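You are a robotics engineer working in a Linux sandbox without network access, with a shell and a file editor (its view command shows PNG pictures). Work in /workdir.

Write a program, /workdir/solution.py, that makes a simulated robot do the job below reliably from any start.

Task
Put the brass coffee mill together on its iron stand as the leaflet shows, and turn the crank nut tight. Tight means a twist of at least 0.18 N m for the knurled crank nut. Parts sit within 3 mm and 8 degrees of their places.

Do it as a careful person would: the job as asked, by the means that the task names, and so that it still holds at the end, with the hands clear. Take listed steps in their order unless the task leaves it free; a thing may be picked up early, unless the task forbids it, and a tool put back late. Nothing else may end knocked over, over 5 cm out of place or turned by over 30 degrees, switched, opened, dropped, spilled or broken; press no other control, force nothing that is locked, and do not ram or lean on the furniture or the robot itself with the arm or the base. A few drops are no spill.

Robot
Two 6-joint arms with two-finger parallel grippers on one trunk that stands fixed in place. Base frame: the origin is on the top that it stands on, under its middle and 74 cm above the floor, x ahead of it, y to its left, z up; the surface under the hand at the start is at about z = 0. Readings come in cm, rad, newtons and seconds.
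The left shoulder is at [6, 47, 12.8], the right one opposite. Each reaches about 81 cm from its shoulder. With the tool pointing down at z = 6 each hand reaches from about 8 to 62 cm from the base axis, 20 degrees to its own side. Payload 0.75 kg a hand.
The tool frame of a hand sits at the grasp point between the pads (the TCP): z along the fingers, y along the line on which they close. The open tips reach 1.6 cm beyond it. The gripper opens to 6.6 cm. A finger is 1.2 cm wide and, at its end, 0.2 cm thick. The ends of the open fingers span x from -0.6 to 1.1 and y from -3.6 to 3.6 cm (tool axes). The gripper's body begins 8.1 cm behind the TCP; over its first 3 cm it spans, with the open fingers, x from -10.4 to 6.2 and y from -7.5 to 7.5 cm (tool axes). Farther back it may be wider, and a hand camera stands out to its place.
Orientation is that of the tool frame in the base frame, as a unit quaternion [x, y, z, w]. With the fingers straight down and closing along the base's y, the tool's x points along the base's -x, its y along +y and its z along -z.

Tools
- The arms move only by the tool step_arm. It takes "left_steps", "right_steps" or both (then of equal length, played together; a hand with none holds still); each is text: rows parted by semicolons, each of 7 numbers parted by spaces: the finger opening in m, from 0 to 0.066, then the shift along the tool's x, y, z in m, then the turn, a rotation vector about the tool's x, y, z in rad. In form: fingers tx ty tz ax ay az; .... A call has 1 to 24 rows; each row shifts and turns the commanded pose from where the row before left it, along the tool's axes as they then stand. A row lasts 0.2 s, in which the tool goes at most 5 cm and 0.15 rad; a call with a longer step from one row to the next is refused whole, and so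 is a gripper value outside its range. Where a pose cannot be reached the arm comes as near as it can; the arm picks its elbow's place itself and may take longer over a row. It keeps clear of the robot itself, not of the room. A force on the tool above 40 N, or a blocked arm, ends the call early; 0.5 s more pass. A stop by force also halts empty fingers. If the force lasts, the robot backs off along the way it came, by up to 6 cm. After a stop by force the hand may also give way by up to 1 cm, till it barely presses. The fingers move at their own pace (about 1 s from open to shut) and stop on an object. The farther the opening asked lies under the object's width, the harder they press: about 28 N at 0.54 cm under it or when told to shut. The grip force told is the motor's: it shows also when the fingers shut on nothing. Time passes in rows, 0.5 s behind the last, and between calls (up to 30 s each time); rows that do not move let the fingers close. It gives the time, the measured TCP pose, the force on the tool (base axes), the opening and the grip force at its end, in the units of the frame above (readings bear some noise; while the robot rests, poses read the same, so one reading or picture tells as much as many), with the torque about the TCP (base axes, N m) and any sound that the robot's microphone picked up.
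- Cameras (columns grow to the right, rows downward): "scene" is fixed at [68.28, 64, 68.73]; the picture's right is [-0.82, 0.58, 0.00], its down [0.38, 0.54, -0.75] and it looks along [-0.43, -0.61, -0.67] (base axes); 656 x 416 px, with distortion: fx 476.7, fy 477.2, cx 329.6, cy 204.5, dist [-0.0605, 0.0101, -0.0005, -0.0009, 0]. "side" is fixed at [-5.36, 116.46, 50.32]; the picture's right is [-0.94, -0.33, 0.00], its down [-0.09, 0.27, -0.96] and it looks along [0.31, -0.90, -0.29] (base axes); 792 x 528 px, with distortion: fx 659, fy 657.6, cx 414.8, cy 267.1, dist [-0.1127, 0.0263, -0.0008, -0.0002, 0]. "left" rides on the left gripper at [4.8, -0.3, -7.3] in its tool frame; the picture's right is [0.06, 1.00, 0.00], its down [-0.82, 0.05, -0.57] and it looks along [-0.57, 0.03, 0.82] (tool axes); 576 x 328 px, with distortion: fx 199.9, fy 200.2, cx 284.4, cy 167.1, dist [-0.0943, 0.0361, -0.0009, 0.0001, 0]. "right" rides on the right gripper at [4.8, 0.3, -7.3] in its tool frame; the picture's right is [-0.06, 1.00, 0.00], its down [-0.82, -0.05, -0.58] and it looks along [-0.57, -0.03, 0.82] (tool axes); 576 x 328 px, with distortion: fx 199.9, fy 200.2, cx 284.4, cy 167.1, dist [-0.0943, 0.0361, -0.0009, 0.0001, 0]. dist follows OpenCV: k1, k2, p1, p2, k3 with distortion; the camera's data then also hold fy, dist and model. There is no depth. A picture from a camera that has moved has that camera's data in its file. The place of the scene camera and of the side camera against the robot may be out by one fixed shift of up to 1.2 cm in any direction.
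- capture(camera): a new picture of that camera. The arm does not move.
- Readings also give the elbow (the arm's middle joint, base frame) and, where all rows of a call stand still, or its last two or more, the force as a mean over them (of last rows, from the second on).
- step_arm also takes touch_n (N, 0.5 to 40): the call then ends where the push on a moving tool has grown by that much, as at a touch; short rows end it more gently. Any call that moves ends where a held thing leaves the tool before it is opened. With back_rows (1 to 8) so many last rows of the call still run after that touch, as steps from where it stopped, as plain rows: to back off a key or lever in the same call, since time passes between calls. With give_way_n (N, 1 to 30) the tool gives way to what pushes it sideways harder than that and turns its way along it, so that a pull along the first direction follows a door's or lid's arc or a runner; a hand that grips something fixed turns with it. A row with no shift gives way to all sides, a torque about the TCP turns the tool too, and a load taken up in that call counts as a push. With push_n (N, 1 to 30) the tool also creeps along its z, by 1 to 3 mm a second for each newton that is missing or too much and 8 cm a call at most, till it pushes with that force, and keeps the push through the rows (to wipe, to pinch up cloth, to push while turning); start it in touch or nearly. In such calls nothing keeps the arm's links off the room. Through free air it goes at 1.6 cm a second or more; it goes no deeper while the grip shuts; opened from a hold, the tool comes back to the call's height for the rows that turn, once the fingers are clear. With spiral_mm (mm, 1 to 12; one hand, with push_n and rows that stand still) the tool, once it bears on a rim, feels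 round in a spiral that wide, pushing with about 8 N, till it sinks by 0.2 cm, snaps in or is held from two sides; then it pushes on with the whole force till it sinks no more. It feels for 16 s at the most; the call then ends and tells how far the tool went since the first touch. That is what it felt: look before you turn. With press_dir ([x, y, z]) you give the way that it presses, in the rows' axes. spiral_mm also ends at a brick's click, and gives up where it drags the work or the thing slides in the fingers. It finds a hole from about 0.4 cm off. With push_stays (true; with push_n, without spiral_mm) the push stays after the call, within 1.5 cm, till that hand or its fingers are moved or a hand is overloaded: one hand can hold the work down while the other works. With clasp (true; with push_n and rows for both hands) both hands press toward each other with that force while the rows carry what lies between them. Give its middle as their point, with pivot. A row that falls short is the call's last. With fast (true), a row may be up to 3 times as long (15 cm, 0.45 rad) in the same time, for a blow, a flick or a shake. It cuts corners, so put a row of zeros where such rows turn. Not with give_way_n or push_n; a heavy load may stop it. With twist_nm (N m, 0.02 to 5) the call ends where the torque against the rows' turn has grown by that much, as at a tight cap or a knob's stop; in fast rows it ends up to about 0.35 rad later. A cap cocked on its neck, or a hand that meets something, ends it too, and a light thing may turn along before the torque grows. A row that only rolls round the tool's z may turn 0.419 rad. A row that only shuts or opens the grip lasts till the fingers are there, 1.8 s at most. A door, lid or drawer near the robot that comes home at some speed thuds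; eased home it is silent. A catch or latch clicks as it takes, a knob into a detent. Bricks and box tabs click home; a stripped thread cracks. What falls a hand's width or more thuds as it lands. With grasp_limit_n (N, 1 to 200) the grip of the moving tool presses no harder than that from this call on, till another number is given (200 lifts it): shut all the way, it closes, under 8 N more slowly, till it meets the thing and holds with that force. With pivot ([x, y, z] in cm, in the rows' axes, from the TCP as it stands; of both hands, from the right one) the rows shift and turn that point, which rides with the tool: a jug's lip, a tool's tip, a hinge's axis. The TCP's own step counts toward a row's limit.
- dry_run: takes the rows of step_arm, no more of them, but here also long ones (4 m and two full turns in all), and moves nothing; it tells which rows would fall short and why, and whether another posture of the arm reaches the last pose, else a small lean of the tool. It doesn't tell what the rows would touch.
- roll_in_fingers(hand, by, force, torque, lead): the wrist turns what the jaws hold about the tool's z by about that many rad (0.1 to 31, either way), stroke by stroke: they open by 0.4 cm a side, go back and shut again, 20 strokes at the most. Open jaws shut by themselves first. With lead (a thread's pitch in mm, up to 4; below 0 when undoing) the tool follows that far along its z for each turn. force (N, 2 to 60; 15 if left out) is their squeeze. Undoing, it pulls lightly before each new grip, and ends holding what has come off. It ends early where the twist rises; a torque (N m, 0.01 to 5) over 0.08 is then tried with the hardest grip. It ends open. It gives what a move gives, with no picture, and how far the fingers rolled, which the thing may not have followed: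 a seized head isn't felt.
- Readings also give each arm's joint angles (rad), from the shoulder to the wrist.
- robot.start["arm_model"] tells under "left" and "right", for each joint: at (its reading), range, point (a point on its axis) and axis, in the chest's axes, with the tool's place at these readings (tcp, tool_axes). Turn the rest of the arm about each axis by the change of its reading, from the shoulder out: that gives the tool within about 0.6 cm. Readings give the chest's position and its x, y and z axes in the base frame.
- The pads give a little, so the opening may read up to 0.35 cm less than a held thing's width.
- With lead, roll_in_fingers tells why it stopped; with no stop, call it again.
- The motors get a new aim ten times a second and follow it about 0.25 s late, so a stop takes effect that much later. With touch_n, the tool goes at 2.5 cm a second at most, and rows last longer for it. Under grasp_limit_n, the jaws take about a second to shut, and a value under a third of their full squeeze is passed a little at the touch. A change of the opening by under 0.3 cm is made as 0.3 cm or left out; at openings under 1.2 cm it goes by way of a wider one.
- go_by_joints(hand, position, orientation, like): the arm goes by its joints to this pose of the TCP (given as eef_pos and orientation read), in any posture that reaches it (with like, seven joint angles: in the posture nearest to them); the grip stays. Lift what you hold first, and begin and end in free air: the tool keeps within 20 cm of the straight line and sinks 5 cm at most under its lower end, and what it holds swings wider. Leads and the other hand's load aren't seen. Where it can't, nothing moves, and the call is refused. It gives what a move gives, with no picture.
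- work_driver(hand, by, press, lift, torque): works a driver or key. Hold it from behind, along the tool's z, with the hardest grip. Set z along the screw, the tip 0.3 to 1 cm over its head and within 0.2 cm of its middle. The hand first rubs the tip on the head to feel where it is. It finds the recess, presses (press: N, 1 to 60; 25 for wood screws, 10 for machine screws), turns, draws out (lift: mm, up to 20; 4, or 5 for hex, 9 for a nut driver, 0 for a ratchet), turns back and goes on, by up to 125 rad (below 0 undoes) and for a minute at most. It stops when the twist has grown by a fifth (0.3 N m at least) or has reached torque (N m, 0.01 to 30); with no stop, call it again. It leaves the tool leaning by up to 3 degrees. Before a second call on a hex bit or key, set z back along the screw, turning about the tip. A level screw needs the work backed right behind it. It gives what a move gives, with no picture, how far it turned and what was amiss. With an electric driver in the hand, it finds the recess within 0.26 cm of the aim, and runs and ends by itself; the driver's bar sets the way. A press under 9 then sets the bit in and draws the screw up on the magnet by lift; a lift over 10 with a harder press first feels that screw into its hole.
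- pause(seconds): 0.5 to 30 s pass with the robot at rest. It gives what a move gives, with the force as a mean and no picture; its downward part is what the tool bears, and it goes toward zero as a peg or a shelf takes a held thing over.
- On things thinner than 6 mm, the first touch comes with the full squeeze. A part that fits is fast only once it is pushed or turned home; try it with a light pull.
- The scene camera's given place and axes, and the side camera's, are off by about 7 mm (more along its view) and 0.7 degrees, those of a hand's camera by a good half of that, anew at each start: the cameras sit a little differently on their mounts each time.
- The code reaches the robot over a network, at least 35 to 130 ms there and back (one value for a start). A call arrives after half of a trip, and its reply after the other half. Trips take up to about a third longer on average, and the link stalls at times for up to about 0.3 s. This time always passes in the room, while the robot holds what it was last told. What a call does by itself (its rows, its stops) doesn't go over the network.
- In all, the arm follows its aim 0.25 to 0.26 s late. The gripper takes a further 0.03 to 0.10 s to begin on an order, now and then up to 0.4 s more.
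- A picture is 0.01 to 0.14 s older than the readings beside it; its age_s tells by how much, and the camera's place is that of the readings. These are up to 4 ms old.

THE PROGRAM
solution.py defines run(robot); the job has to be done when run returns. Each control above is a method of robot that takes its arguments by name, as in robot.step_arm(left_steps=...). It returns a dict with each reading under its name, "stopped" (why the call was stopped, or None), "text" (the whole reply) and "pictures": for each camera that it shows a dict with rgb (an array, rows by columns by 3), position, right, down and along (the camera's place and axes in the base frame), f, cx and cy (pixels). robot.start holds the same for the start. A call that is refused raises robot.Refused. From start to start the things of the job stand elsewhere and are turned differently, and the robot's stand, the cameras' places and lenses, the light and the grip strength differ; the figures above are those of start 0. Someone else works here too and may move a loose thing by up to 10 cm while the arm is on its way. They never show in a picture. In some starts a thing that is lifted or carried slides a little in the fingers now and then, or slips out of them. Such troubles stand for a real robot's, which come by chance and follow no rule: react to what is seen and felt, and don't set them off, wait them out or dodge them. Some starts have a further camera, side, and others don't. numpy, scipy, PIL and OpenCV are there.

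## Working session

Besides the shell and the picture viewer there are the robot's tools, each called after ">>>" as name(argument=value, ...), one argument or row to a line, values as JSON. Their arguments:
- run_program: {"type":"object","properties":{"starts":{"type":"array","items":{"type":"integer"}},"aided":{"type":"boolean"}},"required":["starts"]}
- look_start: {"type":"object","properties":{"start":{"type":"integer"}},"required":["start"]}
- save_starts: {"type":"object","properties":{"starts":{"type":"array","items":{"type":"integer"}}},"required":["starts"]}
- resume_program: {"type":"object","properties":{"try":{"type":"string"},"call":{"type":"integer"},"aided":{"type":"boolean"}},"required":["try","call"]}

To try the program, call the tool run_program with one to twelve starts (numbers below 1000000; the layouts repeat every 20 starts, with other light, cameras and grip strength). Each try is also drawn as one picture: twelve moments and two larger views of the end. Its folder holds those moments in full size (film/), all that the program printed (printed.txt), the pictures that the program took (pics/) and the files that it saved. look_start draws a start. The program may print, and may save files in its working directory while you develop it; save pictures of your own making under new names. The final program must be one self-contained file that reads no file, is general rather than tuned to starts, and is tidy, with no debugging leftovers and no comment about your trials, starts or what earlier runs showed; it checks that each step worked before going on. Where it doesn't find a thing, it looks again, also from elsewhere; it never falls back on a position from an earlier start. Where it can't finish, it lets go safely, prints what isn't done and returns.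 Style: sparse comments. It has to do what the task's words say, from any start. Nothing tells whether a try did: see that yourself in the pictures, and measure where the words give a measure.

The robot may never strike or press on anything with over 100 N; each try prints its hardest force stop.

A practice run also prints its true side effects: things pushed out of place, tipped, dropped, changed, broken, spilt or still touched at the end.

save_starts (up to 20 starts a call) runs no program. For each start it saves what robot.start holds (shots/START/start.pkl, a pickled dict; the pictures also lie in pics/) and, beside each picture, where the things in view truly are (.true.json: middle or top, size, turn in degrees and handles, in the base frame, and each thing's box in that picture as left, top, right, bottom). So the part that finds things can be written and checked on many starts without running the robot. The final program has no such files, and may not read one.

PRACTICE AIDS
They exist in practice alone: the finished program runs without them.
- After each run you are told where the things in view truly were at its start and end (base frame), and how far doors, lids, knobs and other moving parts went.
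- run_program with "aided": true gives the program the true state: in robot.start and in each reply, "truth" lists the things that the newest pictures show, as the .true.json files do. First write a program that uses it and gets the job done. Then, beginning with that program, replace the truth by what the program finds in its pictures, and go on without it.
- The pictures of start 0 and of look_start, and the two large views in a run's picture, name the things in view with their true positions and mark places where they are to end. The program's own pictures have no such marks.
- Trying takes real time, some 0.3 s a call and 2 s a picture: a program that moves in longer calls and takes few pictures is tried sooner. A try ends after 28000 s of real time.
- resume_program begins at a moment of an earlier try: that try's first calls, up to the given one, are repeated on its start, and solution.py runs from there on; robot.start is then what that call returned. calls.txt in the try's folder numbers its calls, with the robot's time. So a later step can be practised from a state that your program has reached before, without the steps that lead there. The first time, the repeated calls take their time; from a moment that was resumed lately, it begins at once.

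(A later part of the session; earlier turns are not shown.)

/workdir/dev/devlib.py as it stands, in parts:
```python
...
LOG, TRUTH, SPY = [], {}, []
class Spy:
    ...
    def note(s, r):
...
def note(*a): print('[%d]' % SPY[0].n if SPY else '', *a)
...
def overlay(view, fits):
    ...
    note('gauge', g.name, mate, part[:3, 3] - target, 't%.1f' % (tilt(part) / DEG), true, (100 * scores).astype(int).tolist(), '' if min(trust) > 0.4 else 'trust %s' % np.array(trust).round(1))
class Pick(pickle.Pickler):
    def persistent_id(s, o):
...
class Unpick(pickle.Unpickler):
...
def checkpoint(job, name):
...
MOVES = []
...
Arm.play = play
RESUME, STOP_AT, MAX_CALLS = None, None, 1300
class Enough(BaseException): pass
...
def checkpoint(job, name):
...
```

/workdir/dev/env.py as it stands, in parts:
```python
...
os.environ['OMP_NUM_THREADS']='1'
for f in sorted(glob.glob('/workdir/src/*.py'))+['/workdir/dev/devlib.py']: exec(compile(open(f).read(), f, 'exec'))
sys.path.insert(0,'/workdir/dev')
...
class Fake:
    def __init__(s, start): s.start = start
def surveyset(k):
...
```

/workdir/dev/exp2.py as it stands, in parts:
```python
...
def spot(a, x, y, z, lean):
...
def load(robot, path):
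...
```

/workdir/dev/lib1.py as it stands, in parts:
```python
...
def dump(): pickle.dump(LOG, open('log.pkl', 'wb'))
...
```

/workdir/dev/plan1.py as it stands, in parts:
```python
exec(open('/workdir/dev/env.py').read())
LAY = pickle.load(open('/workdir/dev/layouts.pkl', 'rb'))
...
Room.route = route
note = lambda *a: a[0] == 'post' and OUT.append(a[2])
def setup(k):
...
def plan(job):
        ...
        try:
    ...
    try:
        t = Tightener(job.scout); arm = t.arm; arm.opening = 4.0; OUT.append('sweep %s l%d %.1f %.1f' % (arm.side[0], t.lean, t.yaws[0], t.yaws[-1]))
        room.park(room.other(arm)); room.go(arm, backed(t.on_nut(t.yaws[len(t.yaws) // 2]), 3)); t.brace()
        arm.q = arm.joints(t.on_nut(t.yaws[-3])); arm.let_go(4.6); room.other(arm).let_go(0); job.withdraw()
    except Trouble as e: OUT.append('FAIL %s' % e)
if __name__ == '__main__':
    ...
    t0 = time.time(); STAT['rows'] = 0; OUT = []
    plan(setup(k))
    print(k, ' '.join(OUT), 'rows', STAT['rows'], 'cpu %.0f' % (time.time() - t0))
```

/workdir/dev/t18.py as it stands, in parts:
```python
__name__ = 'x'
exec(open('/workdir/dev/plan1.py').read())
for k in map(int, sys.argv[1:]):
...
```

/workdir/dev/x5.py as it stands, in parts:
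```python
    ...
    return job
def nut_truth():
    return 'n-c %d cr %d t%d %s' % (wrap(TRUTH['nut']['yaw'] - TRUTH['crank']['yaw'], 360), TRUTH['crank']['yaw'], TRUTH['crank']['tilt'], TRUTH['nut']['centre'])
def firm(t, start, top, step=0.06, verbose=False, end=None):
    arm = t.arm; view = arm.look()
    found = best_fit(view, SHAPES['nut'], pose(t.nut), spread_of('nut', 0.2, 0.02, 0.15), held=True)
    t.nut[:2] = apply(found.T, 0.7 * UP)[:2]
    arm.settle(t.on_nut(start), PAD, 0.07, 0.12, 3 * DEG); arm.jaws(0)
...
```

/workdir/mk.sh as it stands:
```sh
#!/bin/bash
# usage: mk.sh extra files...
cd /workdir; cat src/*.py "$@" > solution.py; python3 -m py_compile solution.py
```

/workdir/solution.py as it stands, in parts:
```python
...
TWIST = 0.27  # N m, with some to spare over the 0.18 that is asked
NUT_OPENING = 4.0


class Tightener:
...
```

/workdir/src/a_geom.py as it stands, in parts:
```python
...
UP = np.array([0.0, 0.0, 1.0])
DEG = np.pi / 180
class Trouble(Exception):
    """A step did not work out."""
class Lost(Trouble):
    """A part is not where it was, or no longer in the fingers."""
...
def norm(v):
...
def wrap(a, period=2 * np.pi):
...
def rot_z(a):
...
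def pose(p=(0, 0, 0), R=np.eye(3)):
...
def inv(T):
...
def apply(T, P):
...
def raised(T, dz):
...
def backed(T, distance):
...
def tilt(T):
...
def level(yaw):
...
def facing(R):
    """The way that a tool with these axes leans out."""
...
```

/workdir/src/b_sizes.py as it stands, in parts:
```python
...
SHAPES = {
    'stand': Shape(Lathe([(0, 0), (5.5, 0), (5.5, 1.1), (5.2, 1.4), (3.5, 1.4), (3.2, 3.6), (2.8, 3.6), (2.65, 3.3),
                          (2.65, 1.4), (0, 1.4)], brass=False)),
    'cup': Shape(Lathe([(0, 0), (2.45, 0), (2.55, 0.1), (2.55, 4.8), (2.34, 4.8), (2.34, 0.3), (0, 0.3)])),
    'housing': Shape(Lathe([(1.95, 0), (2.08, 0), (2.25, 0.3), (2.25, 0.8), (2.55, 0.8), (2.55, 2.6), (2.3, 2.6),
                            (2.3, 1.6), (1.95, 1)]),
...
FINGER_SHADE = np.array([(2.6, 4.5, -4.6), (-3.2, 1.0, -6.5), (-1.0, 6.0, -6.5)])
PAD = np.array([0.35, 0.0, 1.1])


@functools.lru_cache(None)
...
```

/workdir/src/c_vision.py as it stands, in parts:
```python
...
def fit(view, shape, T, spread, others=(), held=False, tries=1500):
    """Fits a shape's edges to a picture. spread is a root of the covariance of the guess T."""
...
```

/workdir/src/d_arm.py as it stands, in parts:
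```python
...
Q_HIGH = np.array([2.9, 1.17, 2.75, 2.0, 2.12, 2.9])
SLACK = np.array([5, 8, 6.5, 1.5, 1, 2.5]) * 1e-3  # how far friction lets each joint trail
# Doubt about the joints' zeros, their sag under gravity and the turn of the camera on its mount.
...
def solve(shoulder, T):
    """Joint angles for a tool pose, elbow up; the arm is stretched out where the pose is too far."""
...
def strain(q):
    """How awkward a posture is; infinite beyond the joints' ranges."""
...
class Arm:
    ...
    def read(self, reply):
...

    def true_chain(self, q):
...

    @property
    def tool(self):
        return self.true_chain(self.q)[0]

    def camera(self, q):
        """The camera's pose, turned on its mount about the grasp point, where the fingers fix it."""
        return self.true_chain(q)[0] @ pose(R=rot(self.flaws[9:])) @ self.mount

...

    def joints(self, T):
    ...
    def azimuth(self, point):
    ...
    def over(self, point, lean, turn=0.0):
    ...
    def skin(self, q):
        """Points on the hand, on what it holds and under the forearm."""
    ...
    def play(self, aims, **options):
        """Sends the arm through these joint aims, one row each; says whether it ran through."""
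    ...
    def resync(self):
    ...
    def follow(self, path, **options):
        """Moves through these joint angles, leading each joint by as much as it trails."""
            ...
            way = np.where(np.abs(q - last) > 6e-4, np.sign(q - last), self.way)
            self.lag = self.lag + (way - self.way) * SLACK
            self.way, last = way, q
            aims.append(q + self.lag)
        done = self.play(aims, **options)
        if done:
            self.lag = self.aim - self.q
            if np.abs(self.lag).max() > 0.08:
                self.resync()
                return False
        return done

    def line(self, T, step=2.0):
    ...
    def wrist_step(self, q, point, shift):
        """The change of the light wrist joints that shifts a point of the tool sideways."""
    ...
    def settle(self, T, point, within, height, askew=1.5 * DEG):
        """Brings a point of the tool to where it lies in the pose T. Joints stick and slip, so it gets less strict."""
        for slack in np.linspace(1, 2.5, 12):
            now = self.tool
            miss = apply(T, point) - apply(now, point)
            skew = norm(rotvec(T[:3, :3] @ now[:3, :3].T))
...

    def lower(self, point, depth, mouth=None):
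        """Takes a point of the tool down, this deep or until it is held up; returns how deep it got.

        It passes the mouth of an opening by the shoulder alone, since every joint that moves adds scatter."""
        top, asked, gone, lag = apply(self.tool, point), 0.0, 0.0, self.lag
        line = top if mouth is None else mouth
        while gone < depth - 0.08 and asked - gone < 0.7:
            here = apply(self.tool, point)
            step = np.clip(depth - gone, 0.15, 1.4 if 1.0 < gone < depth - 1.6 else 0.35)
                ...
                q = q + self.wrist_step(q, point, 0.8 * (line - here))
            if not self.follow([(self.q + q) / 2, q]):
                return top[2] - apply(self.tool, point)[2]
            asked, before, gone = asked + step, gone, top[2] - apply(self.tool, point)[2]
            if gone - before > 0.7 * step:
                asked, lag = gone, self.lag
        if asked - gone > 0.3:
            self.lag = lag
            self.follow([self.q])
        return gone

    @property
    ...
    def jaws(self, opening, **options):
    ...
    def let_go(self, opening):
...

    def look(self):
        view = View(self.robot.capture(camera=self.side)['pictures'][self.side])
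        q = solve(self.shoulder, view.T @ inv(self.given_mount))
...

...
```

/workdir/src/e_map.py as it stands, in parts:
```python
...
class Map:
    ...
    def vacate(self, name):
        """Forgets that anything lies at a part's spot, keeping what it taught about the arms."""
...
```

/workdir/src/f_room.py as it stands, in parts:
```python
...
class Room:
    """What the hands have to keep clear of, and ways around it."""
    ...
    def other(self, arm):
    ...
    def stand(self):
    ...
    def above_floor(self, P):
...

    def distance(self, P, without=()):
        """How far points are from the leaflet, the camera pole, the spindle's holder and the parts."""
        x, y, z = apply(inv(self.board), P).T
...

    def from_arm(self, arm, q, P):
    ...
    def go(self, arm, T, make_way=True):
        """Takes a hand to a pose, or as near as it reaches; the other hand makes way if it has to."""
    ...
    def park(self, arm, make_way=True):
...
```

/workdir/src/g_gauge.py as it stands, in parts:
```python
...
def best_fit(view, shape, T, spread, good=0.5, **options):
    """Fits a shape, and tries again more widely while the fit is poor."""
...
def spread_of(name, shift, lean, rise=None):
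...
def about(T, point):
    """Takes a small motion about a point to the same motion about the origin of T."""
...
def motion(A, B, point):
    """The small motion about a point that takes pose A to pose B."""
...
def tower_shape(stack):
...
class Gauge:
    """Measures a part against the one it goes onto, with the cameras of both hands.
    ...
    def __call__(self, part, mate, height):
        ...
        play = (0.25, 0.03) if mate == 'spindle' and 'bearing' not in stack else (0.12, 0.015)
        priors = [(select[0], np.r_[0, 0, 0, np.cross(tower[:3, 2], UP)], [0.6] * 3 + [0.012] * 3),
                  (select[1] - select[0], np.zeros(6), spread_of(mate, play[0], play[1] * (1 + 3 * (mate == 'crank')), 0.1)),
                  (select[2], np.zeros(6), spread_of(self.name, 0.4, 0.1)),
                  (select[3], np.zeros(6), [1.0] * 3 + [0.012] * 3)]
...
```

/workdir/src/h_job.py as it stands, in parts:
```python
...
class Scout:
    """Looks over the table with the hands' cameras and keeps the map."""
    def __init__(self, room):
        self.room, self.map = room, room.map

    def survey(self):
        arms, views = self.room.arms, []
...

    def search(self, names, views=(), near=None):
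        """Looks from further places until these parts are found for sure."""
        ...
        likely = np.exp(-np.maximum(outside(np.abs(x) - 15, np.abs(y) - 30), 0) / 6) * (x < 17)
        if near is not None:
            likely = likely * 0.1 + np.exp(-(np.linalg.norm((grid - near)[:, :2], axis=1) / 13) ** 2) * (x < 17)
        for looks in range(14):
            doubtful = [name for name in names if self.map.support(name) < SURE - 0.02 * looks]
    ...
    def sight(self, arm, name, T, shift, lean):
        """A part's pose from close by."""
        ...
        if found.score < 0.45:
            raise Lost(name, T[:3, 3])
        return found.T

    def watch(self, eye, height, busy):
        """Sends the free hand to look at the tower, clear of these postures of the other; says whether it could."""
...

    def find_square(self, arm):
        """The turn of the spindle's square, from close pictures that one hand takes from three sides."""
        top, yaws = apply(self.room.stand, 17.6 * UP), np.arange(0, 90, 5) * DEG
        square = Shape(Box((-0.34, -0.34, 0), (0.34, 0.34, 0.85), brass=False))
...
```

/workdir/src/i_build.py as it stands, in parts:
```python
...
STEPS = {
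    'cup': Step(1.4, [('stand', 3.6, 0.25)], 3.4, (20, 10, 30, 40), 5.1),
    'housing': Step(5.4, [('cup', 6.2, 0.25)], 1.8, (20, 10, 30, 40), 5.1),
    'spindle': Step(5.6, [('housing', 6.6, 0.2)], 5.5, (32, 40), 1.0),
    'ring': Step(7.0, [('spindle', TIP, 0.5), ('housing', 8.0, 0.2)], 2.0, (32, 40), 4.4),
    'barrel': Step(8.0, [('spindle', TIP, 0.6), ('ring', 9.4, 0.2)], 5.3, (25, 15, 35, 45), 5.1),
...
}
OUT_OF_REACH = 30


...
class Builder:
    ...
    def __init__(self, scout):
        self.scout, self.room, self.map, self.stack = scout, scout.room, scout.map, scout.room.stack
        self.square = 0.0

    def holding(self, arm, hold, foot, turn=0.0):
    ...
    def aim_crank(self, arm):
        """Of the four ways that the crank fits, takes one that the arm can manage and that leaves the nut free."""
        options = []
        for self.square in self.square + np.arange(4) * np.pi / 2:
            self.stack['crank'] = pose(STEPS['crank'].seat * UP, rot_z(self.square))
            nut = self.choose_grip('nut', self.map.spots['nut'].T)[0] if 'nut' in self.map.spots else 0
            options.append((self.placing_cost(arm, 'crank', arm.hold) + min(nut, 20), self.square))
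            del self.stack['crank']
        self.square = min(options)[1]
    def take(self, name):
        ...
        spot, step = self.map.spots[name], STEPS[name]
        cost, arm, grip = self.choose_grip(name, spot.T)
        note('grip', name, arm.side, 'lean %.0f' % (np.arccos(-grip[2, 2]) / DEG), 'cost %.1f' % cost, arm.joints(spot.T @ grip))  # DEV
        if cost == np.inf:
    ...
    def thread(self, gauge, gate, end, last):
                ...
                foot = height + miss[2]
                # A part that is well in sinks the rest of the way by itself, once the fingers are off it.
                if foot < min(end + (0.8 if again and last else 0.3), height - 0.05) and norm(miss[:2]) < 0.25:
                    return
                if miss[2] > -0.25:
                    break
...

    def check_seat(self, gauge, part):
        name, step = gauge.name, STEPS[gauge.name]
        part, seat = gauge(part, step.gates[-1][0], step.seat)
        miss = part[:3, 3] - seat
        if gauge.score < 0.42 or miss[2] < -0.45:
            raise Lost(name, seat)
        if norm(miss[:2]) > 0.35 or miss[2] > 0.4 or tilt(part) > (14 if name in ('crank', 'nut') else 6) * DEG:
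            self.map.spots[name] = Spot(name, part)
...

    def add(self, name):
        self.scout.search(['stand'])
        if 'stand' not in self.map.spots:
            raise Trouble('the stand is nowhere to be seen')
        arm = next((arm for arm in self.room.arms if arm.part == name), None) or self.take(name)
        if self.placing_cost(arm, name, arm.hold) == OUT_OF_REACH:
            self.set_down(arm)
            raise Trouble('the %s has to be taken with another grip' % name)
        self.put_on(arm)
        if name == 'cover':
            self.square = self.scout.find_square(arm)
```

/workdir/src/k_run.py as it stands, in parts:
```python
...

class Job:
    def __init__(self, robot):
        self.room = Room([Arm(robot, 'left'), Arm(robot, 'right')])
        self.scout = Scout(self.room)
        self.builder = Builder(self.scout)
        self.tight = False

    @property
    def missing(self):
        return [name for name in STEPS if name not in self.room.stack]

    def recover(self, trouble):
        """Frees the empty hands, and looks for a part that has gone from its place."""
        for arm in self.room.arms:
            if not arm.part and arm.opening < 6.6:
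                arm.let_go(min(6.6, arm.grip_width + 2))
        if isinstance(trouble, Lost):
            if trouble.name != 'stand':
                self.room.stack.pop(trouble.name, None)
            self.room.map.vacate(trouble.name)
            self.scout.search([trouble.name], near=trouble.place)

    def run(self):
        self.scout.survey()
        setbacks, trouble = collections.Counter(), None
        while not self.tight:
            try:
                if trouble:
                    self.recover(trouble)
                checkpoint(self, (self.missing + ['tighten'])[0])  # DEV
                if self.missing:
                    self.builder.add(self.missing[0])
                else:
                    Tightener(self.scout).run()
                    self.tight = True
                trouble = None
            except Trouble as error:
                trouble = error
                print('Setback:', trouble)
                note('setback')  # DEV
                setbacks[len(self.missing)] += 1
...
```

```bash
cd /workdir && python3 - <<'EOF'
import re
def sub(path, old, new):
    s = open(path).read()
    assert s.count(old) == 1, (path, old, s.count(old))
    open(path, 'w').write(s.replace(old, new))

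A = 'src/d_arm.py'
sub(A, "SLACK = np.array([5, 8, 6.5, 1.5, 1, 2.5])", "SLACK = np.array([5, 9, 7, 1.5, 1, 2.5])")
sub(A, """        done = self.play(aims, **options)
        if done:
            self.lag = self.aim - self.q
            if np.abs(self.lag).max() > 0.08:
                self.resync()
                return False
        return done
""", """        if not self.play(aims, **options):
            return False
        if np.abs(self.aim - self.q - self.lag).max() > 0.07:
            self.play([self.q + self.lag])
            return False
        self.lag = self.aim - self.q
        if np.abs(self.lag).max() > 0.1:
            self.resync()
        return True

    def ease(self, lag):
        \"\"\"Takes the strain off an arm that is held up; lag is how it trailed when it was free.\"\"\"
        self.lag = lag
        self.follow([self.q])
""")
sub(A, """        for slack in np.linspace(1, 2.5, 12):
            now = self.tool
""", """        lag = self.lag
        for slack in np.linspace(1, 2.5, 12):
            if np.abs(self.lag - lag)[:5].max() > 0.05:
                return self.ease(lag)
            now = self.tool
""")
sub(A, """        top, asked, gone, lag = apply(self.tool, point), 0.0, 0.0, self.lag
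        line = top if mouth is None else mouth
        while gone < depth - 0.08 and asked - gone < 0.7:
""", """        top, gone, owed, lag = apply(self.tool, point), 0.0, -0.6, self.lag
        line = top if mouth is None else mouth
        while gone < depth - 0.08 and owed < 0.7:
""")
sub(A, """            if not self.follow([(self.q + q) / 2, q]):
                return top[2] - apply(self.tool, point)[2]
            asked, before, gone = asked + step, gone, top[2] - apply(self.tool, point)[2]
            if gone - before > 0.7 * step:
                asked, lag = gone, self.lag
        if asked - gone > 0.3:
            self.lag = lag
            self.follow([self.q])
        return gone
""", """            before = top[2] - apply(self.tool, point)[2]
            free = self.follow([(self.q + q) / 2, q])
            gone = top[2] - apply(self.tool, point)[2]
            if not free:
                return gone
            owed += step - (gone - before)
            if gone - before > 0.7 * step:
                owed, lag = 0.0, self.lag
        if owed > 0.3:
            self.ease(lag)
        return gone

    def push(self, force):
        \"\"\"Presses straight down for a moment and comes up again.\"\"\"
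        above = raised(self.tool, 2)
        self.play([self.aim] * 10, push_n=force, press_dir=(self.reading[:3, :3].T @ -UP).tolist())
        for _ in range(3):
            note('push', (self.tool - above)[:3, 3], self.reply[self.side + '_contact_force'])  # DEV
            self.resync()
            if self.tool[2, 3] < above[2, 3] - 1:
                self.play(self.line(above))
""")
sub('src/b_sizes.py', "PAD = np.array([0.35, 0.0, 1.1])\n", "PAD = np.array([0.35, 0.0, 1.1])\nFINGERTIP = np.array([0.7, 0.0, 1.6])\n")

R = 'src/f_room.py'
sub(R, """    def distance(self, P, without=()):
""", """    def surfaced(self, T, eye):
        \"\"\"A pose that was seen too deep in the board or the table, drawn back towards the camera.\"\"\"
        sunk = max(0, -self.above_floor(T[None, :3, 3])[0] - 0.05)
        ray = eye - T[:3, 3]
        return pose(ray * sunk / ray[2]) @ T

    def distance(self, P, without=()):
""")

H = 'src/h_job.py'
sub(H, """        self.room, self.map = room, room.map

""", """        self.room, self.map, self.lost = room, room.map, {}

""")
sub(H, "def search(self, names, views=(), near=None):", "def search(self, names, views=()):")
sub(H, """        if near is not None:
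            likely = likely * 0.1 + np.exp(-(np.linalg.norm((grid - near)[:, :2], axis=1) / 13) ** 2) * (x < 17)
""", """        for near in [self.lost[name] for name in names if name in self.lost]:
            likely = likely * 0.1 + np.exp(-(np.linalg.norm((grid - near)[:, :2], axis=1) / 13) ** 2) * (x < 17)
""")
sub(H, """            raise Lost(name, T[:3, 3])
        return found.T
""", """            raise Lost(name, T[:3, 3])
        return self.room.surfaced(found.T, view.T[:3, 3])
""")
sub(H, """    def find_square(self, arm):
""", """    def surround(self, height):
        \"\"\"Sends both hands to look at the tower.\"\"\"
        for eye in sorted(self.room.arms, key=lambda arm: norm((arm.tool - self.room.stand)[:2, 3])):
            self.watch(eye, height, [self.room.other(eye).q])

    def find_square(self, arm):
""")

G = 'src/g_gauge.py'
sub(G, """        priors = [(select[0], np.r_[0, 0, 0, np.cross(tower[:3, 2], UP)], [0.6] * 3 + [0.012] * 3),
                  (select[1] - select[0], np.zeros(6), spread_of(mate, play[0], play[1] * (1 + 3 * (mate == 'crank')), 0.1)),
""", """        droop = 4 if mate == 'crank' else 1
        priors = [(select[0], np.r_[0, 0, 0, np.cross(tower[:3, 2], UP)], [0.6] * 3 + [0.012] * 3),
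                  (select[1] - select[0], np.zeros(6), spread_of(mate, play[0], play[1] * droop, 0.1)),
""")
s = open(G).read().rstrip('\n') + '''


def stack_offsets(room, views):
    """How far each outer part of the finished mill lies from its place over the stand, going by side views."""
    places = {name: pose(T[2, 3] * UP) for name, T in room.stack.items() if name not in ('spindle', 'ring', 'crank')}
    size = 3 * len(places) + 6 * len(views)
    H, g = np.eye(size) / 0.2 ** 2, np.zeros(size)
    sums = np.kron(np.tri(len(places), size // 3), np.eye(3)).reshape(-1, 3, size)
    sums[:, :, :3] = 0
    for k, view in enumerate(views):
        tower = best_fit(view, tower_shape(room.stack), room.stand, spread_of('stand', 0.5, 0.01, 0.25), 0.42)
        if tower.score < 0.36:
            raise Trouble('the mill is not seen well')
        own, fits = size - 6 * (k + 1) + np.arange(6), []
        H[own, own] = np.repeat([1.0, 0.007], 3) ** -2
        g[own[3:]] = np.cross(tower.T[:3, 2], UP) / 0.007 ** 2
        for name, total in zip(places, sums):
            T = tower.T @ places[name]
            found = fit(view, SHAPES[name], T, np.array(spread_of(name, 0.15, 0.008, 0.12)),
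                        others=[(SHAPES[other], tower.T @ U) for other, U in places.items() if other != name])
            fits.append(found)  # DEV
            if found.score > 0.33:
                J = np.vstack([total, np.zeros((3, size))])
                J[:, own] = about(T, tower.T[:3, 3])
                noise = np.diag([0.02] * 3 + [0.002] * 3) ** 2
                W = np.linalg.inv(np.linalg.inv(found.info / 3 + 1e-4 * np.eye(6)) + noise)
                H, g = H + J.T @ W @ J, g + J.T @ W @ motion(T, found.T, T[:3, 3])
        overlay(view, fits)  # DEV
    return dict(zip(places, sums @ np.linalg.solve(H, g)))


'''
open(G, 'w').write(s)

B = 'src/i_build.py'
sub(B, """OUT_OF_REACH = 30
""", """# Where the fingertips press on a part that sits tight: the jaws' opening and the height over its foot.
RIMS = {'cup': (4.5, 4.8), 'housing': (4.5, 2.6), 'ring': (3.6, 2.4), 'barrel': (4.5, 7.0), 'bearing': (4.2, 1.0),
        'cover': (2.6, 1.6)}
OUT_OF_REACH = 30
""")
sub(B, """        cost, arm, grip = self.choose_grip(name, spot.T)
        note(""", """        spot.T = self.room.surfaced(spot.T, spot.T[:3, 3] + UP)
        cost, arm, grip = self.choose_grip(name, spot.T)
        note(""")
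sub(B, """                # A part that is well in sinks the rest of the way by itself, once the fingers are off it.
                if foot < min(end + (0.8 if again and last else 0.3), height - 0.05) and norm(miss[:2]) < 0.25:
                    return
""", """                # A part that is well in sinks the rest of the way once the fingers are off it, or is pressed home.
                if (foot < end + 0.3 or again and last) and miss[2] < -0.05 and norm(miss[:2]) < 0.25:
                    return
                if last and attempt > 1 and gauge.name in RIMS and miss[2] < 0.15 and norm(miss[:2]) < 0.12:
                    return
""")
sub(B, """    def check_seat(self, gauge, part):
        name, step = gauge.name, STEPS[gauge.name]
        part, seat = gauge(part, step.gates[-1][0], step.seat)
        miss = part[:3, 3] - seat
        if gauge.score < 0.42 or miss[2] < -0.45:
            raise Lost(name, seat)
        if norm(miss[:2]) > 0.35""", """    def press_home(self, arm, name, part, force):
        opening, height = RIMS[name]
        top = apply(part, height * UP)
        T = arm.over(top, STEPS[name].leans[0] if name == 'ring' else 15) @ pose(-FINGERTIP)
        arm.jaws(opening)
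        arm.follow(arm.line(raised(T, 2)))
        arm.settle(raised(T, 0.9), FINGERTIP, 0.05, 0.2)
        arm.lower(FINGERTIP, 1.2)
        arm.push(force)
        arm.let_go(STEPS[name].opening)

    def check_seat(self, gauge, part):
        name, step = gauge.name, STEPS[gauge.name]
        for force in (22, 30, None):
            part, seat = gauge(part, step.gates[-1][0], step.seat)
            miss = part[:3, 3] - seat
            if gauge.score < 0.42 or miss[2] < -0.45:
                raise Lost(name, seat)
            if not (force and name in RIMS and miss[2] > 0.25 and norm(miss[:2]) < 0.35 and tilt(part) < 9 * DEG):
                break
            self.press_home(gauge.arm, name, part, force)
            part = raised(part, -miss[2] / 2)
        if norm(miss[:2]) > 0.35""")
sub(B, """        arm = next((arm for arm in self.room.arms if arm.part == name), None) or self.take(name)
        if self.placing_cost(arm, name, arm.hold) == OUT_OF_REACH:
            self.set_down(arm)
            raise Trouble('the %s has to be taken with another grip' % name)
        self.put_on(arm)
        if name == 'cover':
            self.square = self.scout.find_square(arm)
""", """        arm = next((arm for arm in self.room.arms if arm.part == name), None)
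        if arm or not self.is_on(name):
            arm = arm or self.take(name)
            if self.placing_cost(arm, name, arm.hold) == OUT_OF_REACH:
                self.set_down(arm)
                raise Trouble('the %s has to be taken with another grip' % name)
            self.put_on(arm)
""")
sub(B, """    def add(self, name):
""", """    def is_on(self, name):
        \"\"\"Whether a part that was lost sight of at the tower sits in its place after all.\"\"\"
        room, step = self.room, STEPS[name]
        if name in self.map.spots or norm((self.scout.lost.get(name, UP * np.inf) - room.stand[:3, 3])[:2]) > 3:
            return False
        self.scout.surround(step.watch_height)
        try:
            self.check_seat(Gauge(room, room.nearer, name), room.stand @ pose(step.seat * UP, rot_z(self.square)))
        except Lost as lost:
            if lost.name != name:
                raise
        return name in self.stack

    def add(self, name):
""")
sub(B, "self.scout.lost.get(name, UP * np.inf)", "self.scout.lost.get(name, np.zeros(3))")
sub(B, """            raise Trouble('the stand is nowhere to be seen')
""", """            raise Trouble('the stand is nowhere to be seen')
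        if name == 'crank' and self.square is None:
            self.square = self.scout.find_square()
""")
sub(B, "        self.square = 0.0\n", "        self.square = None\n")
sub(B, "rot_z(self.square)))\n        except", "rot_z(self.square or 0)))\n        except")
sub(H, """    def find_square(self, arm):
        \"\"\"The turn of the spindle's square, from close pictures that one hand takes from three sides.\"\"\"
        top, yaws""", """    def find_square(self):
        \"\"\"The turn of the spindle's square, from close pictures that one hand takes from three sides.\"\"\"
        arm = min(self.room.arms, key=lambda arm: norm((arm.tool - self.room.stand)[:2, 3]))
        top, yaws""")
sub(R, """    @property
    def loose(self):""", """    @property
    def nearer(self):
        \"\"\"The arm whose shoulder is nearer to the stand.\"\"\"
        return min(self.arms, key=lambda arm: norm(arm.shoulder - self.stand[:3, 3]))

    @property
    def loose(self):""")
EOF
cat > src/j_nut.py <<'EOF'
# ---------------------------------------------------------------- tightening the nut

TWIST = 0.45  # N m; friction under the nut takes a share, and at least 0.18 has to be left
FLATS = np.pi / 4  # the pads hold the knurl best across its flats, which come round this often
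NUT_OPENING = 4.0


class Tightener:
    """One hand turns the nut, stroke by stroke, while the other bars the crank's way so that the spindle stays."""

    def __init__(self, scout):
        self.scout, self.room = scout, scout.room
        self.nut = (self.room.stand @ self.room.stack['nut'])[:3, 3]
        self.idle, self.widths, self.tight = [], [2.33], False
        cost, self.arm, self.lean, self.yaws, self.post, self.way = min(self.plans(), key=lambda plan: plan[0])
        note('post', self.arm.side, self.lean, '%.1f %.1f' % (self.yaws[0], self.yaws[-1]), 'turn %.0f' % (wrap(self.way - self.arm.azimuth(self.nut)) / DEG), 'cost %.1f' % cost)  # DEV

    def on_nut(self, yaw):
        """The tool's pose with the pads on the knurl and the fingertips just above the crank's hub."""
        return self.arm.over(self.nut + 0.55 * UP, self.lean, yaw / DEG) @ pose(-PAD)

    def sweep(self):
        """The hand's lean and the yaws that it can pass, clockwise, on the side away from the other hand."""
        sweeps, side = [], np.sign(self.arm.shoulder[1])
        for self.lean in (0, 4, 8, 12, 16, 20, 25):
            yaws = [0.0]
            for step, count in ((0.14 * side, 15), (-0.14 * side, 3)):
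                for yaw in step * np.arange(1, count + 1):
                    q = self.arm.joints(self.on_nut(yaw))
                    if strain(q) == np.inf or q[2] < 0.58:
                        break
                    yaws.append(yaw)
            sweeps.append((min(np.ptp(yaws), 2.0) - self.lean / 25, self.lean, np.sort(yaws)[::-1]))
        return max(sweeps, key=lambda sweep: sweep[0])[1:]

    def plans(self):
        """Ways to share the work: cost, turning arm, its lean and yaws, the barring hand's pose and its bearing."""
        room, axis = self.room, apply(self.room.stand, 19.4 * UP)
        for self.arm in room.arms:
            arm, post = self.arm, room.other(self.arm)
            self.lean, yaws = self.sweep()
            hand, bar = copy.copy(arm), copy.copy(post)
            hand.opening, bar.opening = NUT_OPENING, 0.0
            swept = np.vstack([hand.skin(arm.joints(self.on_nut(yaw))) for yaw in yaws])
            for turn, lean in itertools.product((90, 75, 105, 60, 45), (48, 55, 40)):
                way = arm.azimuth(axis) - np.sign(arm.shoulder[1]) * turn * DEG
                point = axis + 7.3 * level(way)
                T = post.over(point, lean, wrap(way + np.pi - post.azimuth(point)) / 2 / DEG) @ pose((-PAD[0], 0, 0))
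                free = min(room.distance(bar.skin(post.joints(backed(T, d)))).min() for d in (0, 2, 4))
                gaps = room.from_arm(bar, post.joints(T), swept).reshape(len(yaws), -1).min(1)
                cost = strain(post.joints(T)) + abs(turn - 90) / 30 + abs(lean - 48) / 10 + 10 * max(0, 1.5 - free)
                for cut in range(min(5, len(yaws) - 1)):
                    keep = slice(0, len(yaws) - cut) if arm.side == 'left' else slice(cut, None)
                    span = np.ptp(yaws[keep])
                    yield (cost + 3 * max(0, 1.6 - gaps[keep].min()) + 6 / span + 10 * max(0, 1.3 - span)
                           + self.lean / 10, arm, self.lean, yaws[keep], T, way)

    def roll(self, yaws, **options):
        """Turns the hand from the first of these yaws through the others, about its pads; returns how far it got."""
        arm, start = self.arm, facing(self.arm.tool)
        steps = [arm.joints(self.on_nut(yaw) @ pose((PAD[0], 0, 0))) for yaw in yaws]
        path, pads = [arm.q + q - steps[0] for q in steps[1:]], apply(arm.tool, PAD)
        arm.follow([q + arm.wrist_step(q, PAD, pads - apply(arm.true_chain(q)[0], PAD)) for q in path], **options)
        asked = yaws[-1] - yaws[0]
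        return yaws[0] + asked / 2 + wrap(facing(arm.tool) - start - asked / 2)

    def swing_back(self, yaw, start):
        self.arm.jaws(NUT_OPENING)
        self.roll(np.linspace(yaw, start, 2 + int(abs(start - yaw) / 0.4)), fast=True)

    def approach(self, yaw):
        """Brings the open fingers down round the nut."""
        arm = self.arm
        arm.follow(arm.line(backed(self.on_nut(yaw), 3), 3))
        self.nut = self.scout.sight(arm, 'nut', pose(self.nut), 0.4, 0.02)[:3, 3]
        arm.settle(raised(self.on_nut(yaw), 0.2), PAD, 0.15, 0.2)

    def grip(self, yaw, depth):
        """Looks at the nut between the open fingers, centres them on it and shuts them."""
        arm, view = self.arm, self.arm.look()
        found = best_fit(view, SHAPES['nut'], pose(self.nut), spread_of('nut', 0.2, 0.02, 0.15), held=True)
        overlay(view, [found])  # DEV
        if found.score > 0.4:
            self.nut = np.r_[apply(found.T, 0.7 * UP)[:2], (found.T[2, 3] + self.nut[2]) / 2]
        else:
            self.approach(yaw)
        arm.settle(self.on_nut(yaw), PAD, 0.07, depth, 3 * DEG)
        arm.jaws(0)
        note('nut', found.T[:3, 3], '%.2f' % found.score, apply(arm.tool, PAD) - self.nut - 0.55 * UP, arm.width, nut_truth())  # DEV
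        if not 2.0 < arm.width < 2.8:
            raise Trouble('the fingers have missed the nut')
        self.widths.append(arm.width)

    @property
    def on_flats(self):
        return abs(self.arm.width - np.percentile(self.widths, 10)) < 0.065

    @property
    def twist(self):
        """The twist on the nut: what the wrist reads, less what it read while the nut ran freely."""
        return self.arm.twist - (np.median(self.idle[:9]) if self.idle else 0.1)

    def spin(self):
        """A whole stroke, for a nut that runs freely; returns the yaw at its end and the twist that it met."""
        yaw = self.roll(self.yaws, twist_nm=0.14)
        if self.arm.reply['stopped']:
            return yaw, 0.14
        self.idle.append(self.arm.twist)
        if self.arm.width > 2:
            self.widths.append(self.arm.width)
        return yaw, self.twist

    def press(self, yaw):
        """Turns on in small steps; returns the yaw at the end, the greatest twist and whether that was the limit."""
        twists, end, firm = [0.0], max(yaw - FLATS - 0.1, self.yaws[-1]), self.on_flats
        log = []  # DEV
        while twists[-1] < TWIST and yaw > end + 0.03 and self.on_flats == firm and self.arm.width > 2:
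            step = np.clip((TWIST - twists[-1]) / 2.6, 0.04, min(0.14, max(0.04, yaw - end)))
            yaw = min(self.roll([yaw, yaw - step]), yaw - 0.2 * step)
            twists.append(self.twist)
            log.append('%.0f:%.2f%s' % (yaw / DEG, twists[-1], '' if self.on_flats else '/%.2f' % self.arm.width))  # DEV
        note('press', ' '.join(log), self.arm.width, apply(self.arm.tool, PAD) - self.nut)  # DEV
        limit = twists[-1] >= TWIST or firm and not self.on_flats
        return self.roll([yaw, yaw + 0.01 + 0.4 * max(twists[-1], 0)]), max(twists), limit

    def screw_down(self):
        arm, room, yaws, post = self.arm, self.room, self.yaws, self.room.other(self.arm)
        room.park(post)
        arm.opening, post.opening = NUT_OPENING, 0.0
        room.go(arm, backed(self.on_nut(yaws[len(yaws) // 2]), 3))
        room.go(post, backed(self.post, 4), False)
        post.settle(self.post, PAD, 0.2, 0.2)
        self.approach(yaws[0])
        # The last strokes are made with the jaws closing along the push that the barred crank puts on the nut.
        top = np.clip(wrap(self.way + np.pi - arm.azimuth(self.nut)) + FLATS, yaws[-1] + 1.4, yaws[0])
        firm, start, turned, proof, regrips = False, yaws[0], 0.0, 0.0, 0
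        while proof < 1:
            if turned > 26 * np.pi:
                raise Trouble('the nut does not get tight')
            self.grip(start, 0.12 if firm else 0.25)
            if firm and not self.on_flats and regrips < 3:
                yaw, start, regrips = start, top - (top - start + FLATS / 3) % FLATS, regrips + 1
                self.swing_back(yaw, start)
                continue
            yaw, twist, limit = self.press(start) if firm else (*self.spin(), False)
            turned, regrips = turned + max(start - yaw, 0.5), 0
            note('stroke %.0f total %.0f twist %.2f raw %.2f' % ((start - yaw) / DEG, turned / DEG, twist, arm.twist), arm.width, 'LIMIT' if limit else '')  # DEV
            proof = proof + np.interp(twist, (0.18, 0.25, 0.36), (0, 0.2, 0.5)) if limit else 0
            firm = twist > 0.11
            start = top - (top - yaw) % FLATS if firm else yaws[0]
            if proof < 1:
                self.swing_back(yaw, start)
        self.tight = True
        room.stack['crank'] = pose(STEPS['crank'].seat * UP, rot_z(self.way + 0.25))
        arm.let_go(NUT_OPENING + 0.6)
        post.let_go(0)

    def straighten(self):
        """Checks the whole mill, and draws its top back over the stand where the work has pushed it aside."""
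        arm, room, yaw = self.arm, self.room, self.yaws[np.abs(self.yaws).argmin()]
        for tries in range(4):
            self.scout.surround(11)
            offsets = stack_offsets(room, [eye.look() for eye in room.arms])
            note('offsets', {name: (10 * d).round(1).tolist() for name, d in offsets.items()}, true_offsets())  # DEV
            aside = (offsets['cover'] + offsets['nut']) / 2 * (1, 1, 0)
            if norm(aside) < 0.12 + 0.02 * tries or tries == 3:
                break
            arm.opening = NUT_OPENING
            room.go(arm, backed(self.on_nut(yaw), 3))
            self.approach(yaw)
            self.grip(yaw, 0.2)
            arm.settle(pose(-aside) @ arm.tool, PAD, 0.03, 0.2, 3 * DEG)
            arm.let_go(NUT_OPENING)
        offsets['nut'][2] += STEPS['nut'].seat - NUT_DOWN
        return [name for name, offset in offsets.items() if norm(offset) > 0.45]


EOF
python3 - <<'EOF'
def sub(path, old, new):
    s = open(path).read()
    assert s.count(old) == 1, (path, old, s.count(old))
    open(path, 'w').write(s.replace(old, new))
N='/workdir/src/j_nut.py'
sub(N, "        offsets['nut'][2] += STEPS['nut'].seat - NUT_DOWN\n", "")
sub(N, "        room.stack['crank'] = pose(STEPS['crank'].seat * UP, rot_z(self.way + 0.25))\n", "        room.stack.update(crank=pose(STEPS['crank'].seat * UP, rot_z(self.way + 0.25)), nut=pose(NUT_DOWN * UP))\n")
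sub(N, "NUT_OPENING = 4.0\n", "NUT_OPENING = 4.0\nNUT_DOWN = 18.4\n")
K='/workdir/src/k_run.py'
s=open(K).read()
s=s[:s.index('class Job')]+'''class Job:
    def __init__(self, robot):
        self.robot = robot
        self.room = Room([Arm(robot, 'left'), Arm(robot, 'right')])
        self.scout = Scout(self.room)
        self.builder = Builder(self.scout)
        self.tightener, self.askew = None, None

    @property
    def missing(self):
        return [name for name in STEPS if name not in self.room.stack]

    @property
    def undone(self):
        steps = ['put on the ' + name for name in self.missing]
        if not (self.tightener and self.tightener.tight):
            return steps + ['tighten the nut']
        return ['check the mill'] if self.askew is None else ['seat the ' + name for name in self.askew]

    def advance(self):
        if self.missing:
            self.tightener = None
            self.builder.add(self.missing[0])
            return
        self.tightener = self.tightener or Tightener(self.scout)
        if not self.tightener.tight:
            self.tightener.screw_down()
        else:
            self.askew = self.tightener.straighten()

    def recover(self, trouble):
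        """Frees the empty hands, and marks a part that has gone from its place as one to look for."""
        for arm in self.room.arms:
            if not arm.part and arm.opening < 6.6:
                arm.let_go(min(6.6, max(arm.grip_width, arm.width) + 2))
        if isinstance(trouble, Lost) and not (self.tightener and self.tightener.tight):
            if trouble.name != 'stand':
                self.room.stack.pop(trouble.name, None)
            self.room.map.vacate(trouble.name)
            self.scout.lost[trouble.name] = trouble.place

    def run(self):
        self.scout.survey()
        setbacks, trouble = collections.Counter(), None
        while self.askew is None:
            try:
                if trouble:
                    self.recover(trouble)
                checkpoint(self, self.undone[0].split()[-1 if self.missing else 0])  # DEV
                self.advance()
                trouble = None
            except Trouble as error:
                trouble = error
                print('Setback:', trouble)
                note('setback')  # DEV
                setbacks[self.undone[0]] += 1
                if setbacks[self.undone[0]] > 5:
                    raise
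        checkpoint(self, 'end')  # DEV

    def withdraw(self):
        """Sets down what is still held and takes both hands clear."""
        for arm in sorted(self.room.arms, key=lambda arm: not arm.part):
            try:
                if arm.part:
                    self.builder.set_down(arm)
                elif arm.opening < 6.6:
                    arm.let_go(min(6.6, arm.width + 2))
                self.room.park(arm)
            except (Trouble, self.robot.Refused) as trouble:
                print('The %s hand could not go back: %s' % (arm.side, trouble))


def run(robot):
    job = Job(robot)
    try:
        job.run()
    except (Trouble, robot.Refused) as trouble:
        print('Giving up:', trouble)
    job.withdraw()
    print('Not done: ' + ', '.join(job.undone) if job.undone else 'The mill is put together and its nut is tight.')
'''
open(K,'w').write(s)
D='/workdir/dev/devlib.py'
sub(D, "class Pick(pickle.Pickler):", '''def nut_truth():
    if 'nut' not in TRUTH or 'crank' not in TRUTH: return ''
    return '| n-c %d cr %d t%d %s' % (wrap(TRUTH['nut']['yaw'] - TRUTH['crank']['yaw'], 360), TRUTH['crank']['yaw'], TRUTH['crank']['tilt'], TRUTH['nut']['centre'])
def true_offsets():
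    return '| ' + ' '.join('%s %d,%d' % (n[:3], *np.round(10 * (np.array(TRUTH[n]['centre']) - TRUTH['stand']['centre'])[:2])) for n in ('cup', 'housing', 'barrel', 'bearing', 'cover', 'nut') if n in TRUTH)
class Pick(pickle.Pickler):''')
sub(D, "MAX_CALLS = None, None, 1300", "MAX_CALLS = None, None, 1400")
P='/workdir/dev/plan1.py'
s=open(P).read()
a=s.index("        t = Tightener(job.scout)"); b=s.index("    except Trouble as e: OUT.append('FAIL %s' % e)")
s=s[:a]+'''        t = job.tightener = Tightener(job.scout); arm = t.arm; post = room.other(arm)
        room.park(post); arm.opening, post.opening = 4.0, 0.0; room.go(arm, backed(t.on_nut(t.yaws[len(t.yaws) // 2]), 3)); room.go(post, backed(t.post, 4), False); post.q = post.joints(t.post)
        room.stack.update(crank=pose(STEPS['crank'].seat * UP, rot_z(t.way + 0.25)))
        arm.q = arm.joints(t.on_nut(t.yaws[-3])); arm.let_go(4.6); post.let_go(0)
        for k in range(2):
            job.scout.surround(11); OUT.append(' '.join('%.0f@%.0f,%.0f' % (np.arctan2(d[1], d[0]) / DEG, norm(d[:2]), d[2]) for d in [a.camera(a.q)[:3, 3] - room.stand[:3, 3] for a in room.arms]))
            if not k: arm.opening = 4.0; room.go(arm, backed(t.on_nut(t.yaws[np.abs(t.yaws).argmin()]), 3))
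        job.withdraw()
'''+s[b:]
s=s.replace("note = lambda *a: a[0] == 'post' and OUT.append(a[2])", "note = lambda *a: a[0] == 'post' and OUT.append(' '.join(map(str, a)))")
s=s.replace("    plan(setup(k))\n    print(k, ' '.join(OUT),", "    plan(setup(k)); i = [j for j, o in enumerate(OUT) if o.startswith('post')]; OUT = [o for j, o in enumerate(OUT) if not i or j >= i[0] or o[0] in '(FN']\n    print(k, ' '.join(OUT),")
open(P,'w').write(s)
sub('/workdir/dev/env.py', "    def __init__(s, start): s.start = start", "    Refused = ValueError\n    def __init__(s, start): s.start = start")
EOF
(python3 dev/plan1.py 0 1 2 3 4 5 6 7 8 9 > /tmp/p1.txt 2>&1 & python3 dev/plan1.py 10 11 12 13 14 15 16 17 18 19 > /tmp/p2.txt 2>&1; wait); cat /tmp/p1.txt /tmp/p2.txt | cut -c1-200
```

```text
0 post right 12 0.4 -1.1 turn 90 cost 7.2 135@20,17 -136@20,17 135@20,17 -136@20,17 rows 486 cpu 5
1 post left 8 1.1 -0.4 turn -90 cost 5.7 138@20,17 -135@20,17 138@20,17 -135@20,17 rows 433 cpu 4
2 post right 0 -0.1 -2.1 turn 90 cost 3.3 133@20,17 -142@20,17 133@20,17 -127@20,17 rows 456 cpu 4
3 post right 0 -0.1 -2.1 turn 90 cost 4.2 130@20,17 -133@20,17 130@20,17 -133@20,17 rows 445 cpu 5
4 post right 0 0.1 -2.1 turn 60 cost 5.5 124@20,17 -123@20,17 124@20,17 -123@20,17 rows 429 cpu 5
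5 (way 1.4) post right 0 -0.1 -2.1 turn 90 cost 4.2 131@20,17 -134@20,17 131@20,17 -134@20,17 rows 475 cpu 4
6 post right 0 0.4 -2.1 turn 75 cost 5.3 125@20,17 -126@20,17 125@20,17 -126@20,17 rows 448 cpu 4
7 post right 0 -0.1 -2.1 turn 90 cost 3.3 133@20,17 -142@20,17 133@20,17 -127@20,17 rows 450 cpu 4
8 post right 0 -0.1 -2.1 turn 90 cost 3.3 133@20,17 -141@20,17 133@20,17 -126@20,17 rows 467 cpu 5
9 post right 4 0.4 -1.3 turn 105 cost 6.8 135@20,17 -123@20,17 135@20,17 -138@20,17 rows 460 cpu 4
10 post left 25 0.8 -0.4 turn -45 cost 9.7 124@20,17 -131@20,17 124@20,17 -131@20,17 rows 446 cpu 4
11 post right 0 0.3 -2.1 turn 60 cost 5.8 105@20,17 -119@20,17 105@20,17 -104@20,17 rows 462 cpu 4
12 post right 0 -0.1 -2.1 turn 90 cost 4.9 141@20,17 -128@20,17 141@20,17 -128@20,17 rows 456 cpu 4
13 post right 0 -0.1 -2.1 turn 90 cost 3.3 133@20,17 -142@20,17 133@20,17 -127@20,17 rows 443 cpu 4
14 post left 20 0.7 -0.4 turn -75 cost 11.5 119@20,17 -109@20,17 119@20,17 -109@20,17 rows 443 cpu 5
15 post right 0 -0.1 -2.1 turn 90 cost 3.4 135@20,17 -140@20,17 135@20,17 -125@20,17 rows 456 cpu 4
16 (noway) post right 0 0.4 -2.1 turn 75 cost 5.3 122@20,17 -127@20,17 122@20,17 -127@20,17 rows 483 cpu 5
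17 post left 0 2.1 0.1 turn -90 cost 4.3 133@20,17 -131@20,17 133@20,17 -131@20,17 rows 422 cpu 4
18 post right 0 -0.1 -2.1 turn 90 cost 4.2 131@20,17 -134@20,17 131@20,17 -134@20,17 rows 457 cpu 5
19 post left 0 2.1 0.1 turn -90 cost 4.3 134@20,17 -129@20,17 134@20,17 -129@20,17 rows 468 cpu 4
```

```bash
cd /workdir && python3 - <<'EOF'
def sub(path, old, new):
    s = open(path).read()
    assert s.count(old) == 1, (path, old, s.count(old))
    open(path, 'w').write(s.replace(old, new))
sub('src/j_nut.py', "+ self.lean / 10, arm,", "+ self.lean / 6, arm,")
sub('src/i_build.py', """        options = []
        for self.square in self.square + np.arange(4) * np.pi / 2:
""", """        options, turner = [], self.room.nearer
        barred = turner.azimuth(self.room.stand[:3, 3]) - np.sign(turner.shoulder[1]) * 80 * DEG
        for self.square in self.square + np.arange(4) * np.pi / 2:
""")
sub('src/i_build.py', """            options.append((self.placing_cost(arm, 'crank', arm.hold) + min(nut, 20), self.square))
""", """            in_the_way = 10 * max(0, 1.1 - abs(wrap(self.square - barred)))
            options.append((self.placing_cost(arm, 'crank', arm.hold) + min(nut, 20) + in_the_way, self.square))
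""")
sub('src/i_build.py', "takes one that the arm can manage and that leaves the nut free.", "takes one that suits this arm and leaves room for the later steps.")
sub('src/d_arm.py', """    def look(self):
""", """    def back_off(self):
        if self.opening < 6.6:
            self.let_go(self.opening if self.opening or self.width < 0.5 else self.width + 1.6)

    def look(self):
""")
sub('src/k_run.py', """            if not arm.part and arm.opening < 6.6:
                arm.let_go(min(6.6, max(arm.grip_width, arm.width) + 2))
""", """            if not arm.part:
                arm.back_off()
""")
sub('src/k_run.py', """                elif arm.opening < 6.6:
                    arm.let_go(min(6.6, arm.width + 2))
""", """                else:
                    arm.back_off()
""")
EOF
cat > dev/x6.py <<'EOF'
def resume_job(spy, path):
    job, truth, _ = Unpick(open(path, 'rb')).load(); TRUTH.update(truth); spy.note(spy.start)
    for arm in job.room.arms:
        arm.robot = spy; arm.read(spy.start); arm.resync(); arm.opening = 0.0 if arm.width < 6 else 6.6
    job.scout.lost, job.robot, job.tightener, job.askew = {}, spy, None, None
    Scout.survey = lambda s: None
    return job
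def run(robot):
    spy = Spy(robot)
    try:
        if robot.start['t'] < 520:
            job = resume_job(spy, '/workdir/runs/022_start14/state_cover_425.pkl'); arm = job.room.arms[1]; job.map = job.room.map; job.room.map.vacate('cover')
            arm.let_go(6.6); job.builder.check_seat(Gauge(job.room, arm, 'cover'), job.room.stand @ pose(16.2 * UP)); note('done', job.room.stack['cover'])
        else:
            job = resume_job(spy, '/workdir/runs/022_start0/state_tighten_753.pkl'); job.room.stack['crank'] = pose(17.6 * UP, rot_z(175 * DEG))
            job.recover(Trouble()); job.run(); job.withdraw(); print(job.undone)
    except Exception: print(traceback.format_exc()[-900:])
    pickle.dump(LOG, open('log.pkl', 'wb')); pickle.dump(MOVES, open('moves.pkl', 'wb'))
EOF
./mk.sh dev/devlib.py dev/x6.py
(python3 dev/plan1.py 0 1 2 3 4 5 6 7 8 9 > /tmp/p1.txt 2>&1 & python3 dev/plan1.py 10 11 12 13 14 15 16 17 18 19 > /tmp/p2.txt 2>&1; wait); cat /tmp/p1.txt /tmp/p2.txt | cut -c1-60
```

```text
0 post right 12 0.4 -1.1 turn 90 cost 8.0 135@20,17 -136@20,
1 post left 8 1.1 -0.4 turn -90 cost 6.2 138@20,17 -135@20,1
2 post right 0 -0.1 -2.1 turn 90 cost 3.3 133@20,17 -142@20,
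3 post right 0 -0.1 -2.1 turn 90 cost 4.2 130@20,17 -133@20,
4 post right 0 0.1 -2.1 turn 60 cost 5.5 124@20,17 -123@20,1
5 (way 1.4) post right 0 -0.1 -2.1 turn 90 cost 4.2 131@20,1
6 post right 0 0.4 -2.1 turn 75 cost 5.3 125@20,17 -126@20,1
7 post right 0 -0.1 -2.1 turn 90 cost 3.3 133@20,17 -142@20,
8 (way 1.3) post right 0 -0.1 -2.1 turn 90 cost 3.3 133@20,1
9 post right 4 0.4 -1.3 turn 105 cost 7.1 135@20,17 -123@20,
10 post right 0 0.4 -2.1 turn 75 cost 5.0 124@20,17 -131@20,
11 post right 0 0.3 -2.1 turn 60 cost 5.8 105@20,17 -119@20,
12 post right 0 -0.1 -2.1 turn 90 cost 4.9 141@20,17 -128@20
13 post right 0 -0.1 -2.1 turn 90 cost 3.3 133@20,17 -142@20
14 post right 0 -0.1 -2.1 turn 45 cost 5.9 119@20,17 -109@20
15 post right 0 -0.1 -2.1 turn 90 cost 3.4 135@20,17 -140@20
16 (noway) post right 0 0.4 -2.1 turn 75 cost 5.3 122@20,17 
17 post left 0 2.1 0.1 turn -90 cost 4.3 133@20,17 -131@20,1
18 post right 0 -0.1 -2.1 turn 90 cost 4.2 131@20,17 -134@20
19 post left 0 2.1 0.1 turn -90 cost 4.3 134@20,17 -129@20,1
```

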